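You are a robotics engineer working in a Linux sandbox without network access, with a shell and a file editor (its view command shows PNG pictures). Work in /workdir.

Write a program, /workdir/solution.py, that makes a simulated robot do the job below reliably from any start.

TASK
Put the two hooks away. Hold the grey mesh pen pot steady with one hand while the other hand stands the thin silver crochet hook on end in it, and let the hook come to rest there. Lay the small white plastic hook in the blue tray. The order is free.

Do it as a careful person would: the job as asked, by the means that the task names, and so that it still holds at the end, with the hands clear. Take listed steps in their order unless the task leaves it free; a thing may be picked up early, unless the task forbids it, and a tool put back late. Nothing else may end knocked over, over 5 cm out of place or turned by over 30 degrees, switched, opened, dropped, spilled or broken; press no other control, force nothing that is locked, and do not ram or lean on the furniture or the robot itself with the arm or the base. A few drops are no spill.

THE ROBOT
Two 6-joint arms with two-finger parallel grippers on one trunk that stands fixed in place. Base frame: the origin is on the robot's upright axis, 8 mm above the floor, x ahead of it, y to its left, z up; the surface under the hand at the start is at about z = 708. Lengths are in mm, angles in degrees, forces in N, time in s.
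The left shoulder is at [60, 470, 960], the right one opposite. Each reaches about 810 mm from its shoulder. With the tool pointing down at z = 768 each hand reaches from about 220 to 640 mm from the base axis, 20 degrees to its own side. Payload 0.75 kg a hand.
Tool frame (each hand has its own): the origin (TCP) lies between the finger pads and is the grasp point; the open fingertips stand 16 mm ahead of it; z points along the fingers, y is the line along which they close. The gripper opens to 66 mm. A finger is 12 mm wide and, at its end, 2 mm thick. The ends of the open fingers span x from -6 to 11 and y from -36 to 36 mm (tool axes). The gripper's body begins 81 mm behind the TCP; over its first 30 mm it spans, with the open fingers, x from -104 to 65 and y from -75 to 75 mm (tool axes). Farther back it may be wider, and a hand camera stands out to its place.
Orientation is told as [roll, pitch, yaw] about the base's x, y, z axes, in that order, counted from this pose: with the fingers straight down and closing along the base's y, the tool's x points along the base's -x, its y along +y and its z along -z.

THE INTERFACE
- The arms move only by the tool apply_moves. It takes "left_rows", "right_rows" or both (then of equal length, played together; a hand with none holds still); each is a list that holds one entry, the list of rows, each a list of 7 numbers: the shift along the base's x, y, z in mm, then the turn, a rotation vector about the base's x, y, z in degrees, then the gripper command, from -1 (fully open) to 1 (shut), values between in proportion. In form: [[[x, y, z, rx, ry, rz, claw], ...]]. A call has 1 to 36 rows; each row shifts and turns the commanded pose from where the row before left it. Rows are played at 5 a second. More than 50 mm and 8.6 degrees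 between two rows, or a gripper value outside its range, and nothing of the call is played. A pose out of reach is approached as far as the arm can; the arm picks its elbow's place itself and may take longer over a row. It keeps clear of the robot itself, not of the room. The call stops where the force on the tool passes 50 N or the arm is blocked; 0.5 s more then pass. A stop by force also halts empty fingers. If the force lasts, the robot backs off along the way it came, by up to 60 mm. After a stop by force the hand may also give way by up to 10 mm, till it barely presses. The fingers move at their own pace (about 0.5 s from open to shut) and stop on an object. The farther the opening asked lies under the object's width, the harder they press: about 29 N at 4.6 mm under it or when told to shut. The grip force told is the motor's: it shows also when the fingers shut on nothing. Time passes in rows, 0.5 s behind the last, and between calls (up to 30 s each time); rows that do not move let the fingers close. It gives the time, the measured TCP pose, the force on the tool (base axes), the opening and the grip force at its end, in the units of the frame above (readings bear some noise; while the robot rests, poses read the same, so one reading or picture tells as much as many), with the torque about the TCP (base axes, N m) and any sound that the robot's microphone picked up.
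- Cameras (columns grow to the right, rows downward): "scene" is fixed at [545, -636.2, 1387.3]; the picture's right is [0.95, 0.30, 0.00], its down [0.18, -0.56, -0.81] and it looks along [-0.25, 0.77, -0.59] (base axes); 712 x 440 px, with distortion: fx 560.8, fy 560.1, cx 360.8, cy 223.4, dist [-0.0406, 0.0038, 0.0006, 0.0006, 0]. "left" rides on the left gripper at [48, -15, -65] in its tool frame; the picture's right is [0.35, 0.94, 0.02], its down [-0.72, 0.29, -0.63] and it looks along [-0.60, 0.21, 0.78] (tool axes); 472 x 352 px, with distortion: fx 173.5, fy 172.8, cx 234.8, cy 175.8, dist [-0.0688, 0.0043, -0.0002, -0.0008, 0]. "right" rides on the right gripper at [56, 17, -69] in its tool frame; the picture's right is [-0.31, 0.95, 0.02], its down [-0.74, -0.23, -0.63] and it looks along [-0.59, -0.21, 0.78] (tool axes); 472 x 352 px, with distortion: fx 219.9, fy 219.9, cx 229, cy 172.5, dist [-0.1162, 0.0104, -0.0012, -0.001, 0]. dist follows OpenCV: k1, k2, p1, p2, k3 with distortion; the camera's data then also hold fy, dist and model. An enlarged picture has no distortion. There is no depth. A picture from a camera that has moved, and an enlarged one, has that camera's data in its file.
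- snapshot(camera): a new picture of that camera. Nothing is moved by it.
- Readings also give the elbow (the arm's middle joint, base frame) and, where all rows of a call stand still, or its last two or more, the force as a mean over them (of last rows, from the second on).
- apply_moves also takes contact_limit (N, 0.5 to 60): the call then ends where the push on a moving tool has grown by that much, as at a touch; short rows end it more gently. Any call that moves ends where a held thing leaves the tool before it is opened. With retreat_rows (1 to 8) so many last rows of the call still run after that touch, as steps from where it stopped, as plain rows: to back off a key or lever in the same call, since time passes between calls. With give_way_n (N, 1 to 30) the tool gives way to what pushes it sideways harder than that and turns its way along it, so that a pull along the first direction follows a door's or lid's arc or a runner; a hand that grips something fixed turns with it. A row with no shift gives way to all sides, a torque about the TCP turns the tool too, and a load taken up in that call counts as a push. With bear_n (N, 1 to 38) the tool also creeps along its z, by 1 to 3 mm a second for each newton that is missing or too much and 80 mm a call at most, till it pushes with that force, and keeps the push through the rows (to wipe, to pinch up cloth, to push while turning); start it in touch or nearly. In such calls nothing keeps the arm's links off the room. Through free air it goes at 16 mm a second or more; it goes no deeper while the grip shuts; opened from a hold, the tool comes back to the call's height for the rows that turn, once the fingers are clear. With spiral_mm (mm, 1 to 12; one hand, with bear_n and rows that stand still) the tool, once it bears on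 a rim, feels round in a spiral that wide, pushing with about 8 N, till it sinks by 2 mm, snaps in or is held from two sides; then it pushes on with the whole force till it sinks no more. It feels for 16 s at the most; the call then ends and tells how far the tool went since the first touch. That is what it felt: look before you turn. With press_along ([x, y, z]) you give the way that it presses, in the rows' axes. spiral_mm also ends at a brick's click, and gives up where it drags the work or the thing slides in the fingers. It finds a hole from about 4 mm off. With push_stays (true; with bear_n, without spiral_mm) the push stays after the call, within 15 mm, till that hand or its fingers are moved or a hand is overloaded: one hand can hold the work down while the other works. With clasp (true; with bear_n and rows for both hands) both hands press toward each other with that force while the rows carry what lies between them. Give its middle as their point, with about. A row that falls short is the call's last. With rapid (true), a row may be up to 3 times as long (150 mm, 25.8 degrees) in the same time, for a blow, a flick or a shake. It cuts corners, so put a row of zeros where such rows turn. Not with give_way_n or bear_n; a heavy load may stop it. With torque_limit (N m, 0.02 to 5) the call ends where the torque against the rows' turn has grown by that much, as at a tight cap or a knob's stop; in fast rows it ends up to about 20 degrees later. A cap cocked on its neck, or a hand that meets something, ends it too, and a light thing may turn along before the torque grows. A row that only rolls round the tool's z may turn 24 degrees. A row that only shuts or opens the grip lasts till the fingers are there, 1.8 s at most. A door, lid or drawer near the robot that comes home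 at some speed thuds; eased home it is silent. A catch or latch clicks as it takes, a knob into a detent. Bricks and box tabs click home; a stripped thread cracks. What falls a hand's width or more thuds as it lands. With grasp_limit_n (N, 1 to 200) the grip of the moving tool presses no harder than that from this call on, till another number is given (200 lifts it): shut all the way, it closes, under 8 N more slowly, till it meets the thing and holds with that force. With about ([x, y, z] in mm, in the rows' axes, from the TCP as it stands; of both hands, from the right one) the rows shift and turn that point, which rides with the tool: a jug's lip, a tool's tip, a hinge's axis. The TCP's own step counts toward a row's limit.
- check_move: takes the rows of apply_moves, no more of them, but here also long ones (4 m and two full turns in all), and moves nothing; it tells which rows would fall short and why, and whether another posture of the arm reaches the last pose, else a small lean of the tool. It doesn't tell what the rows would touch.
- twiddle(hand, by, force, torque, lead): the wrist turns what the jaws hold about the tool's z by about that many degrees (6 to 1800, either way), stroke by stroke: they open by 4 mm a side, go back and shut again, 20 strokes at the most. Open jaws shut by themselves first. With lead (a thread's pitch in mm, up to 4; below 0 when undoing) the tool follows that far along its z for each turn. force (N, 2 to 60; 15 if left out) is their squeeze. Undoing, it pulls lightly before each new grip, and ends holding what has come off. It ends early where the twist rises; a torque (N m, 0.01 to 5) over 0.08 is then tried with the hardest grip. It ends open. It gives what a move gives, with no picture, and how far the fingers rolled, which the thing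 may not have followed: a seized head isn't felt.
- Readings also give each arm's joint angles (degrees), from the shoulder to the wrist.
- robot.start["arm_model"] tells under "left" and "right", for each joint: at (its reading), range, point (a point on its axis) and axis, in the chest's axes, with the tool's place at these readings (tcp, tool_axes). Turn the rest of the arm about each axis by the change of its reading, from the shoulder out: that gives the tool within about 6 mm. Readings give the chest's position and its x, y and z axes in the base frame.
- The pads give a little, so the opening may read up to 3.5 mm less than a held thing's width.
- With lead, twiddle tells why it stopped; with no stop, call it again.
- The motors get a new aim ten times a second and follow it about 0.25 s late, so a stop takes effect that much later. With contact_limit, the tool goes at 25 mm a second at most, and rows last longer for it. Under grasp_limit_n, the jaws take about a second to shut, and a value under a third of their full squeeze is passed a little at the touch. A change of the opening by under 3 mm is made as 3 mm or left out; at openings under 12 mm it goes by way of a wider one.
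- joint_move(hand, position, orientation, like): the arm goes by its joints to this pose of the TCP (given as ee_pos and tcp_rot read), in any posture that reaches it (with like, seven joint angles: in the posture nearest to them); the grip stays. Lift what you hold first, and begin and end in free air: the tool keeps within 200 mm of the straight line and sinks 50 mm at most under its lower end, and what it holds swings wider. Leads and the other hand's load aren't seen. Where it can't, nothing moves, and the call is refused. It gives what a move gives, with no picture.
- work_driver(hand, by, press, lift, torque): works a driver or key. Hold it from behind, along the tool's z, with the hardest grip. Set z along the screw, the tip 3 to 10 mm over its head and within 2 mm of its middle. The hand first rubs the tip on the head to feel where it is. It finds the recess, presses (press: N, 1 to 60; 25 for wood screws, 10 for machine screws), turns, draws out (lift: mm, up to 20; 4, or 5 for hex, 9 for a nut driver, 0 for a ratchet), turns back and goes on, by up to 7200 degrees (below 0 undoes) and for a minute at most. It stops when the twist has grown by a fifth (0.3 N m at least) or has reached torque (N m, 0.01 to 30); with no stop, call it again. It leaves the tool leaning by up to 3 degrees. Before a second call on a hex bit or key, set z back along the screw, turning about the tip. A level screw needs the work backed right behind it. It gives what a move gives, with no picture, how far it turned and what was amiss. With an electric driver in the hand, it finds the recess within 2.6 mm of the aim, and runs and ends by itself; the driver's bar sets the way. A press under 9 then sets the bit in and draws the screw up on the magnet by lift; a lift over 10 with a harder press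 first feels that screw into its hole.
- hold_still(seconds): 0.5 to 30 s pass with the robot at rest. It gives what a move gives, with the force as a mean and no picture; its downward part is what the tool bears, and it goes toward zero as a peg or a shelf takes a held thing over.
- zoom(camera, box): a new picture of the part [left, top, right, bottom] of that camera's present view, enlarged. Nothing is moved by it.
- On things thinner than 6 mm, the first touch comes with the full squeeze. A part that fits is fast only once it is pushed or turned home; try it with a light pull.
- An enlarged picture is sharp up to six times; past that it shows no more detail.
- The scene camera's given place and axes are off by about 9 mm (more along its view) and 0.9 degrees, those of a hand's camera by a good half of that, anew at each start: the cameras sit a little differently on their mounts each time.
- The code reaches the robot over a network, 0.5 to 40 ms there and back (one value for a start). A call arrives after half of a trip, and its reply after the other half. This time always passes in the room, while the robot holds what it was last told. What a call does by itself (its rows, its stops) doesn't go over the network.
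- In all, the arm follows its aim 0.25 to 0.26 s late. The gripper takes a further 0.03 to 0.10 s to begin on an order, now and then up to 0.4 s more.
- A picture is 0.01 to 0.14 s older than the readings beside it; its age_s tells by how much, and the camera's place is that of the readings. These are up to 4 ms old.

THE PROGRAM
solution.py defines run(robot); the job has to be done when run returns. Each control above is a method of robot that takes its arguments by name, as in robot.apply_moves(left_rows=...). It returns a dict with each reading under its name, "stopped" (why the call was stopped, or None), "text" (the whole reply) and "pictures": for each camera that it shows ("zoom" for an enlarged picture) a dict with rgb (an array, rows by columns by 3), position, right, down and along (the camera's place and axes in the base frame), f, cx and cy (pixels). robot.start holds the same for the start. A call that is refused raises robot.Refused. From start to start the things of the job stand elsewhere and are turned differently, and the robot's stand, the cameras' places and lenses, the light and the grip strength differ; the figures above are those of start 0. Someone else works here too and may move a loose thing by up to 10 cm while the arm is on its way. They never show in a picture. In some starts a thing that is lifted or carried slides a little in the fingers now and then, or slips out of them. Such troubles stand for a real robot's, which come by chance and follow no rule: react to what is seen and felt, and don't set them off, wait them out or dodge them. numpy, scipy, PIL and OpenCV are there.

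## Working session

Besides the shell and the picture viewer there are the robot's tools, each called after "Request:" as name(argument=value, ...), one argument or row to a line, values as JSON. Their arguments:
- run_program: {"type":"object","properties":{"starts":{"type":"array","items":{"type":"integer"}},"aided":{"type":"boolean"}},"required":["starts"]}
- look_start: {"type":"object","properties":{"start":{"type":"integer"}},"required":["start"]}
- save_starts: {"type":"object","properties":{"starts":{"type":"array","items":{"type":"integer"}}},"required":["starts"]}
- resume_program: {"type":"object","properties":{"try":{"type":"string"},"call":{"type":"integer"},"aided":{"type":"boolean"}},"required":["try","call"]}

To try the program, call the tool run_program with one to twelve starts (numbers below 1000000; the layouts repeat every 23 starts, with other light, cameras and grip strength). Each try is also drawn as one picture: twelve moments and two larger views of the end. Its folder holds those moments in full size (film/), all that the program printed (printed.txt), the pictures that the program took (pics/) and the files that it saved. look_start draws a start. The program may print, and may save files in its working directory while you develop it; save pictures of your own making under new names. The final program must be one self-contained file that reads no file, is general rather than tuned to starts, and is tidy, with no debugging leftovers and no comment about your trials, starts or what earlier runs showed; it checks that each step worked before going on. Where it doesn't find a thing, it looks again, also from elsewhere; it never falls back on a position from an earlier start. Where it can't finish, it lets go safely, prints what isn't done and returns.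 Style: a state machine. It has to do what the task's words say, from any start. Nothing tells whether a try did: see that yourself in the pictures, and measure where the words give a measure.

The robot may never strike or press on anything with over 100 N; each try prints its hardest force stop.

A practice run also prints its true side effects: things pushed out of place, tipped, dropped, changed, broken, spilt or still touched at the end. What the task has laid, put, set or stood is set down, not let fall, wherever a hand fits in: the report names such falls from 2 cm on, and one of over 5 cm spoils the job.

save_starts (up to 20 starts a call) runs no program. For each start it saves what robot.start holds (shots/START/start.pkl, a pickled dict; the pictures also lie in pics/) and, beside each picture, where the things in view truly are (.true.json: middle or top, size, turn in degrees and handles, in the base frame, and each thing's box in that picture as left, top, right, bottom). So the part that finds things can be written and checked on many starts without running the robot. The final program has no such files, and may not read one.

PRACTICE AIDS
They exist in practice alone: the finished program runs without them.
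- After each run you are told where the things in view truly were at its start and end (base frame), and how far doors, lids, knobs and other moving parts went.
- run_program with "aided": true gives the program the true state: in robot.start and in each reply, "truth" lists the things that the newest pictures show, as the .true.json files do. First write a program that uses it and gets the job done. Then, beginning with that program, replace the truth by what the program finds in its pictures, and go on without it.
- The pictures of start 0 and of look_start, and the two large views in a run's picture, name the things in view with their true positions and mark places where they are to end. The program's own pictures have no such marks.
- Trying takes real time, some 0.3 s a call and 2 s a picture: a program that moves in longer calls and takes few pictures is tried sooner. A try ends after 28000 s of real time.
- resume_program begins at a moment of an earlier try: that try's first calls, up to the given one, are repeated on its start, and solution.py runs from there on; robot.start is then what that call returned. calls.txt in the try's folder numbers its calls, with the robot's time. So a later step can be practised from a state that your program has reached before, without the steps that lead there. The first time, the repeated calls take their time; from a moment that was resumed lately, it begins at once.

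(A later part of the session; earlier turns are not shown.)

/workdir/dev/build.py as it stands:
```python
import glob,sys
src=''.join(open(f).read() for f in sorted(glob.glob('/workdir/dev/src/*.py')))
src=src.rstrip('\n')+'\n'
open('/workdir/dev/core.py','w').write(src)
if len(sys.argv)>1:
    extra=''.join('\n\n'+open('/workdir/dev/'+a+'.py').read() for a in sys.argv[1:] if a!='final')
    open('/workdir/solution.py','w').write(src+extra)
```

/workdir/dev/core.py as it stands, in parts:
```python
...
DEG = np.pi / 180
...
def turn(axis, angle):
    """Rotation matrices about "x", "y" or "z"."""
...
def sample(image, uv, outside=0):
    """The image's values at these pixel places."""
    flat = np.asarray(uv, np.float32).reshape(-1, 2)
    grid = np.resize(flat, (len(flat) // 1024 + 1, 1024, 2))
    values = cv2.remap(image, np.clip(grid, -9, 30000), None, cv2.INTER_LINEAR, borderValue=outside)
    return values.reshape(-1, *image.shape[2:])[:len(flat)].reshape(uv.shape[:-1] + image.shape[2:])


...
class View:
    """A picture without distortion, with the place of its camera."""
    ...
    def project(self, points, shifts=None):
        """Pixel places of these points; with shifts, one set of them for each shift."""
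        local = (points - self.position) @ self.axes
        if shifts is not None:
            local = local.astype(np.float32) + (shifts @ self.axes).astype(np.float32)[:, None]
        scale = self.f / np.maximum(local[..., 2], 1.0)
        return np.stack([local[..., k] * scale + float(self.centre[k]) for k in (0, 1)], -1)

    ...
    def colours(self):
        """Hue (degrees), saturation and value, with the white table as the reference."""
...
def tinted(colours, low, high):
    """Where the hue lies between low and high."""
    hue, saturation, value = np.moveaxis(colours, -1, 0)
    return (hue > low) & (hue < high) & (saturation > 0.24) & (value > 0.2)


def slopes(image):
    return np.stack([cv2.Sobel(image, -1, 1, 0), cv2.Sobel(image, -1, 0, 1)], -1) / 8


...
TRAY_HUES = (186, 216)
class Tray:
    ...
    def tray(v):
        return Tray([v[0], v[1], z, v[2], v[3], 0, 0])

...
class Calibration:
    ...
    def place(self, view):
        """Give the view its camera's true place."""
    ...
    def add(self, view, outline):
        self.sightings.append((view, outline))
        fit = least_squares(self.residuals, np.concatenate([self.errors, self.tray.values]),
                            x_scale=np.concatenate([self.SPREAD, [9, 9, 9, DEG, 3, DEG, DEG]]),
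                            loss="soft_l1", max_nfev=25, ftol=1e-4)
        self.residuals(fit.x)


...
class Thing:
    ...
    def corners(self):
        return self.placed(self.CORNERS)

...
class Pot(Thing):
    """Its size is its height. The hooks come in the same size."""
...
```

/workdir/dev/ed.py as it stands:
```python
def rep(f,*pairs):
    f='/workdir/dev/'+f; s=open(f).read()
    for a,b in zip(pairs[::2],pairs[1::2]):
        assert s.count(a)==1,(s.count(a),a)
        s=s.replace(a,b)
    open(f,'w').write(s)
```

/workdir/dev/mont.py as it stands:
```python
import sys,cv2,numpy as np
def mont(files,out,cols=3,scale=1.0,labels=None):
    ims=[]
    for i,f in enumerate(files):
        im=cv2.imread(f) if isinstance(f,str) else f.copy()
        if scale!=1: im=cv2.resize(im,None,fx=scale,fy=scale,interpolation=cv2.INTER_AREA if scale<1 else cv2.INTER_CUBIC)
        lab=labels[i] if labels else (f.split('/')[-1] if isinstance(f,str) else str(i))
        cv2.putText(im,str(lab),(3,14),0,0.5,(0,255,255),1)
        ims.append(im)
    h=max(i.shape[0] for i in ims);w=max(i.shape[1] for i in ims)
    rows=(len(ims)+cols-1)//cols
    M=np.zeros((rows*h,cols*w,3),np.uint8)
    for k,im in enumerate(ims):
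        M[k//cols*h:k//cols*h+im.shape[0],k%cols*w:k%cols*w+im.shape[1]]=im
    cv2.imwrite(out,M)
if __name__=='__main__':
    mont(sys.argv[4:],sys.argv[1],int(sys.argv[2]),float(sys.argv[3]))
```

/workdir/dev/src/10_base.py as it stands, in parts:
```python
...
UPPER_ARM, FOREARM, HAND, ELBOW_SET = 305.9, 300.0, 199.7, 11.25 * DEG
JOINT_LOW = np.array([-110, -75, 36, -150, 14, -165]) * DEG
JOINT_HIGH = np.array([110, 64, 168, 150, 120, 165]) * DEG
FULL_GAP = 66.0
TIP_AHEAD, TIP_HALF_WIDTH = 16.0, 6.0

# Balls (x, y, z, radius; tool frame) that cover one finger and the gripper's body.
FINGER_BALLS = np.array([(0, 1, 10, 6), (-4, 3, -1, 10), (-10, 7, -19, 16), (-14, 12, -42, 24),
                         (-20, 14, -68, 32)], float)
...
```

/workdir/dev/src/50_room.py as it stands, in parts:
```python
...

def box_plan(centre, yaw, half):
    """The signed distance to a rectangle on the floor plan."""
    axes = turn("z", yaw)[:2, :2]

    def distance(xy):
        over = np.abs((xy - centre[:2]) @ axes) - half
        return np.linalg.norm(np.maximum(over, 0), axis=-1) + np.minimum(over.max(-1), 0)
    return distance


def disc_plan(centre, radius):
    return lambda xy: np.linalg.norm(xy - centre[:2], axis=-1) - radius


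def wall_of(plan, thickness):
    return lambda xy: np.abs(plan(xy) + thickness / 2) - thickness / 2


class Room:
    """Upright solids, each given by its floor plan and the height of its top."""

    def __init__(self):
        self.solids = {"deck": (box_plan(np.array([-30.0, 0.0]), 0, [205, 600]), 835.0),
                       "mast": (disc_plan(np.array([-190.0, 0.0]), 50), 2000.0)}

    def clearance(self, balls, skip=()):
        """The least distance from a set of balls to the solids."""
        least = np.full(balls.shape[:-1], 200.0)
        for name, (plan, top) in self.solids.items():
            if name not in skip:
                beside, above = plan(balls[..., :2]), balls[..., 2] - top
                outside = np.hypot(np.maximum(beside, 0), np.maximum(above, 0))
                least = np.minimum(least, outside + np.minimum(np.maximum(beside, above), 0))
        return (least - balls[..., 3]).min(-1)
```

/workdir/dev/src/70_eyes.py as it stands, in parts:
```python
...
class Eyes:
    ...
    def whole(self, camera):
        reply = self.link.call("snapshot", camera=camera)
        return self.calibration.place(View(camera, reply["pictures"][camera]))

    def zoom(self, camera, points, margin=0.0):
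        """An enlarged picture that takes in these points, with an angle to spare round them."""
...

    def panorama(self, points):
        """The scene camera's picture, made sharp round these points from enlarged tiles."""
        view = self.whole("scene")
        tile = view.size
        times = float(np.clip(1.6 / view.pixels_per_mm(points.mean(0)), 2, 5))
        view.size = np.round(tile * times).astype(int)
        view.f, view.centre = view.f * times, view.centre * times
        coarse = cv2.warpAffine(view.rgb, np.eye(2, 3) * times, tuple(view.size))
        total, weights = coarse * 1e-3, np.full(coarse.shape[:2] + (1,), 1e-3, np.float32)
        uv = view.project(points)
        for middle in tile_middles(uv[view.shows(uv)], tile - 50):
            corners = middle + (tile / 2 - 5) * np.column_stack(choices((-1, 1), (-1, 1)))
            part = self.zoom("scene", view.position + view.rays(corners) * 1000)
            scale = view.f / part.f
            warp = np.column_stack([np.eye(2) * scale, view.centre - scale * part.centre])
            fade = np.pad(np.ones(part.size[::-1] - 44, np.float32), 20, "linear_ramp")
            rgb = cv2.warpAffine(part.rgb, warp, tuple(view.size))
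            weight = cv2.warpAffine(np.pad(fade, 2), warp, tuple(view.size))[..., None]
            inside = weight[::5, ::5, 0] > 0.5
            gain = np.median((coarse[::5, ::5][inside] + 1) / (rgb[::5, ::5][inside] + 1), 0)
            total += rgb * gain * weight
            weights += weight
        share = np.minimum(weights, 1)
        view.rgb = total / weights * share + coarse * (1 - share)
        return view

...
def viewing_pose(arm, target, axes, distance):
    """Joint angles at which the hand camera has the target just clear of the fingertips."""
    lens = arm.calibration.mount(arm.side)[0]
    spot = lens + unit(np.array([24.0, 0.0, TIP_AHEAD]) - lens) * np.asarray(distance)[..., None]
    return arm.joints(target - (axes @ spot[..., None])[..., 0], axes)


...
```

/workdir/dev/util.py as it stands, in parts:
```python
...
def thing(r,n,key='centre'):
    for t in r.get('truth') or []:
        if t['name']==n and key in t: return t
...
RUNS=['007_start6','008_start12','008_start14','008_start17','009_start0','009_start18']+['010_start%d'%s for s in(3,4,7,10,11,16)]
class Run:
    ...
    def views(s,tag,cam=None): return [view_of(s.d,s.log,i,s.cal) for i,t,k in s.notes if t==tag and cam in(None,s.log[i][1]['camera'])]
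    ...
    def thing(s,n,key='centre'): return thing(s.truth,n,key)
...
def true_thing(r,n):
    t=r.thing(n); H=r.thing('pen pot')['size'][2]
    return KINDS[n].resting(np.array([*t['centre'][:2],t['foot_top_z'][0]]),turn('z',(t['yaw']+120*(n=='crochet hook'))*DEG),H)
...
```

View /workdir/tmp/a.png

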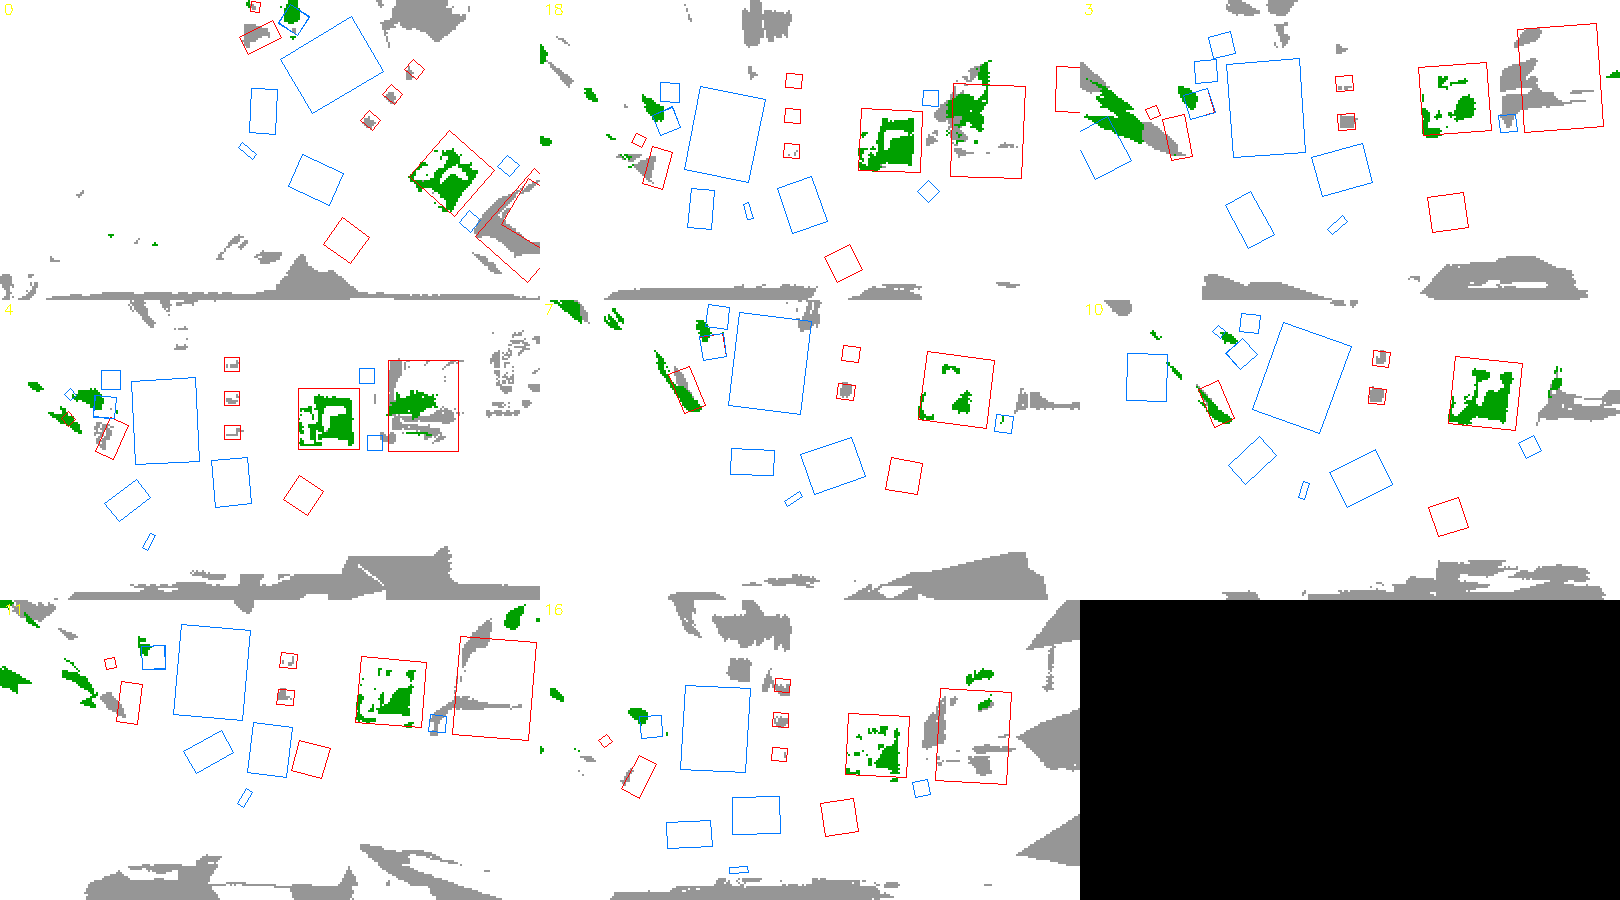

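```bash
cd /workdir/dev && cat > t15.py <<'E'
from util import *
ims=[];labs=[]
def overlay(im,r,zt):
    im=cv2.resize(im[::-1,::-1],None,fx=3,fy=3,interpolation=0); done=set()
    for t in r.truth['truth']:
        if 'centre' in t and len(t.get('size',[]))==3 and t['name'] not in done:
            done.add(t['name']); c=np.array(t['centre']); P=c+(np.array([[1,1,0],[1,-1,0],[-1,-1,0],[-1,1,0]])*t['size']/2)@turn('z',t['yaw']*DEG).T
            cv2.polylines(im,[np.int32(np.column_stack([795-P[:,1],895-P[:,0]])*.3)],True,(255,255,255) if t['foot_top_z'][1]-zt>45 else (150,150,150))
    return im
for name in RUNS[4:]:
    r=Run(name); zt=r.cal.tray.place[2]; V=[r.cal.place(View(x,r.start['pictures'][x])) for x in r.start['pictures']]+r.views('fingers')
    X,Y,Z=np.meshgrid(np.arange(150,900,10.),np.arange(-550,800,10.),np.arange(20,260,10.),indexing='ij'); P=np.stack([X,Y,Z+zt],-1)
    green=np.zeros(X.shape);free=green.copy();pale=green.copy()
    for v in V:
        c=v.colours(); uv=v.project(P); uv[(P-v.position)@v.axes[:,2]<30]=-9
        green+=sample(np.float32(tinted(c,100,185)&(c[...,1]>.3)),uv)
        p=(c[...,1]<.2)&(c[...,2]>.55); pale+=sample(np.float32(p),uv)
        g=np.linalg.norm(slopes(np.log(c[...,2]+.05)),axis=-1)
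        bare=cv2.morphologyEx(np.uint8((p&(g<.03))|tinted(c,*TRAY_HUES)),cv2.MORPH_OPEN,cv2.getStructuringElement(2,(9,9)))
        free+=sample(np.float32(bare),uv)
    h=np.cumprod(free<.7,2).sum(2)*10+10
    hg=(((green>1.8)&(green>2*pale))*Z).max(2)
    for m in(h,hg): ims.append(overlay(cv2.applyColorMap(np.uint8(m),cv2.COLORMAP_TURBO),r,zt)); labs.append(r.n)
mont(ims,'../tmp/a.png',4,1,labs)
E
python3 t15.py
```

```text
(no output)
```

View /workdir/tmp/a.png

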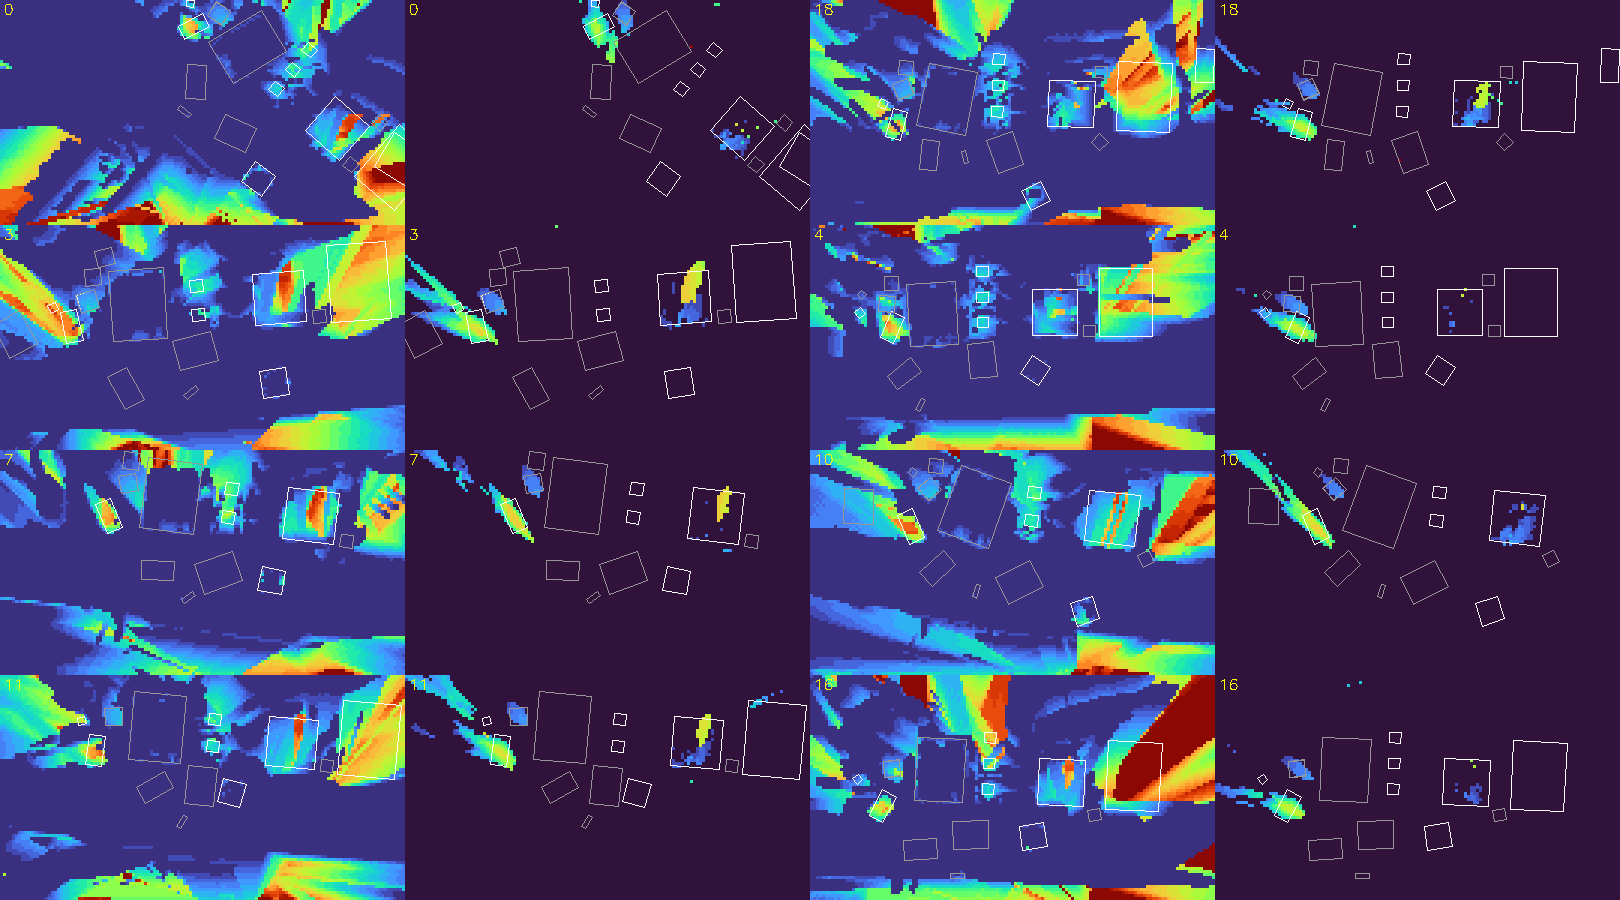

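```bash
cd /workdir/dev && python3 - <<'E'
from ed import rep
rep('src/10_base.py',"TIP_AHEAD, TIP_HALF_WIDTH = 16.0, 6.0","TIP = np.array([4.4, 0.0, 16.0])  # midway between the fingers' ends, tool frame\nTIP_HALF_WIDTH = 4.2",
"[(0, 1, 10, 6), (-4, 3, -1, 10), (-10, 7, -19, 16), (-14, 12, -42, 24),","[(4, 0, 11, 5), (1, 1, -1, 9), (-6, 4, -19, 15), (-13, 11, -42, 24),","-75, 36,","-75, 30,")
rep('src/70_eyes.py',"np.array([24.0, 0.0, TIP_AHEAD])","TIP + [20, 0, 0]",
'''    def panorama(self, points):
        """The scene camera's picture, made sharp round these points from enlarged tiles."""
        view = self.whole("scene")''','''    def panorama(self, camera, points):
        """A camera's whole picture, made sharp round these points from enlarged tiles."""
        view = self.whole(camera)''','self.zoom("scene", view.position','self.zoom(camera, view.position')
rep('src/50_room.py',"""class Room:
""","""def grid_plan(origin, cell, taken):
    distance = (ndimage.distance_transform_edt(~taken) - 0.5) * cell

    def lookup(xy):
        return ndimage.map_coordinates(distance, np.moveaxis((xy - origin) / cell, -1, 0),
                                       order=1, mode="nearest")
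    return lookup


def carve(views, columns):
    \"\"\"For columns of points above the table: how many of them, from below, are seen in front
    of plain background in no view, and whether green shows there.\"\"\"
    free, green = np.zeros((2,) + columns.shape[:-1])
    for view in views:
        colours, uv = view.colours(), view.project(columns)
        uv[(columns - view.position) @ view.axes[:, 2] < 30] = -9
        even = np.linalg.norm(slopes(np.log(colours[..., 2] + 0.05)), axis=-1) < 0.03
        plain = even & (colours[..., 1] < 0.2) & (colours[..., 2] > 0.55)
        plain = cv2.morphologyEx(np.uint8(plain | tinted(colours, *TRAY_HUES)), cv2.MORPH_OPEN,
                                 cv2.getStructuringElement(cv2.MORPH_ELLIPSE, (9, 9)))
        free += sample(np.float32(plain), uv)
        green += sample(np.float32(tinted(colours, 100, 185)), uv)
    solid = np.cumprod(free < 0.7, -1) > 0
    return solid.sum(-1), (solid & (green > 1.8)).any(-1)


class Room:
""","""    def clearance(self""","""    def lay_table(self, tray):
        self.solids["table"] = (lambda xy: 150 - xy[..., 0], tray.place[2])
        self.solids["tray"] = (wall_of(box_plan(tray.place, tray.yaw, tray.half), 4), tray.top)

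    def fence_off(self, top):
        \"\"\"Keep the arms above everything on the table till it has been mapped.\"\"\"
        self.solids["unmapped"] = (lambda xy: 230 - xy[..., 0], top)

    def put(self, thing):
        (x, y), sides, angle = cv2.minAreaRect(thing.corners[:, :2].astype(np.float32))
        plan = (wall_of(disc_plan(thing.centre, Pot.RADIUS * thing.size), 4) if isinstance(thing, Pot)
                else box_plan(np.array([x, y]), angle * DEG, np.array(sides) / 2))
        self.solids[thing.NAME] = (plan, thing.corners[:, 2].max())

    def map_clutter(self, views, table, work):
        \"\"\"Map what else stands on the table. It all stands behind the places of the work. The
        green things, a bottle and a press, are tall, with thin parts that stick out.\"\"\"
        columns = np.stack(np.meshgrid(np.arange(150, 950, 10.0), np.arange(-600, 900, 10.0),
                                       table + np.arange(20, 170, 10.0), indexing="ij"), -1)
        counts, green = carve(views, columns)
        x, y = columns[..., 0, 0], columns[..., 0, 1]
        work = np.array(sorted(work, key=lambda place: place[1]))
        behind = x - np.interp(y, work[:, 1], work[:, 0])
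        apart = np.linalg.norm(columns[..., :1, :2] - work[:, :2], axis=-1).min(-1)
        heights = np.where((behind > 20) & (apart > 75), 10 + 10 * counts, 0)
        green = ndimage.binary_opening(green & (behind > -40) & (apart > 50), np.ones((2, 2)))
        tall = ndimage.binary_dilation(green, iterations=4, mask=counts > 1)
        layers = {50: heights > 30, 80: heights > 50, 130: heights > 90,
                  TALLEST: ndimage.binary_dilation(tall, np.ones((3, 3)))}
        self.solids.pop("unmapped", None)
        for top, taken in layers.items():
            if taken.any():
                self.solids[f"clutter {top}"] = (grid_plan(columns[0, 0, 0, :2], 10, taken), table + top)

    def clearance(self""","""def box_plan(""","""TALLEST = 245  # nothing near the work stands higher above the table


def box_plan(""")
E
python3 build.py; cat > t15b.py <<'E'
exec(open('t15.py').read().split('for name in')[0])
for name in RUNS[4:]:
    r=Run(name); zt=r.cal.tray.place[2]; V=[r.cal.place(View(x,r.start['pictures'][x])) for x in r.start['pictures']]+r.views('fingers')
    room=Room(); room.map_clutter(V,zt,[r.cal.tray.place]+[true_thing(r,n).centre for n in KINDS])
    X,Y=np.meshgrid(np.arange(150,900,10.),np.arange(-550,800,10.),indexing='ij'); h=X*0
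    for k,(p,top) in room.solids.items():
        if 'clutter' in k: h=np.maximum(h,(p(np.stack([X,Y],-1))<0)*(top-zt))
    ims.append(overlay(cv2.applyColorMap(np.uint8(h),cv2.COLORMAP_TURBO),r,zt)); labs.append(r.n)
mont(ims,'../tmp/a.png',4,1,labs)
E
python3 t15b.py
```

```text
(no output)
```

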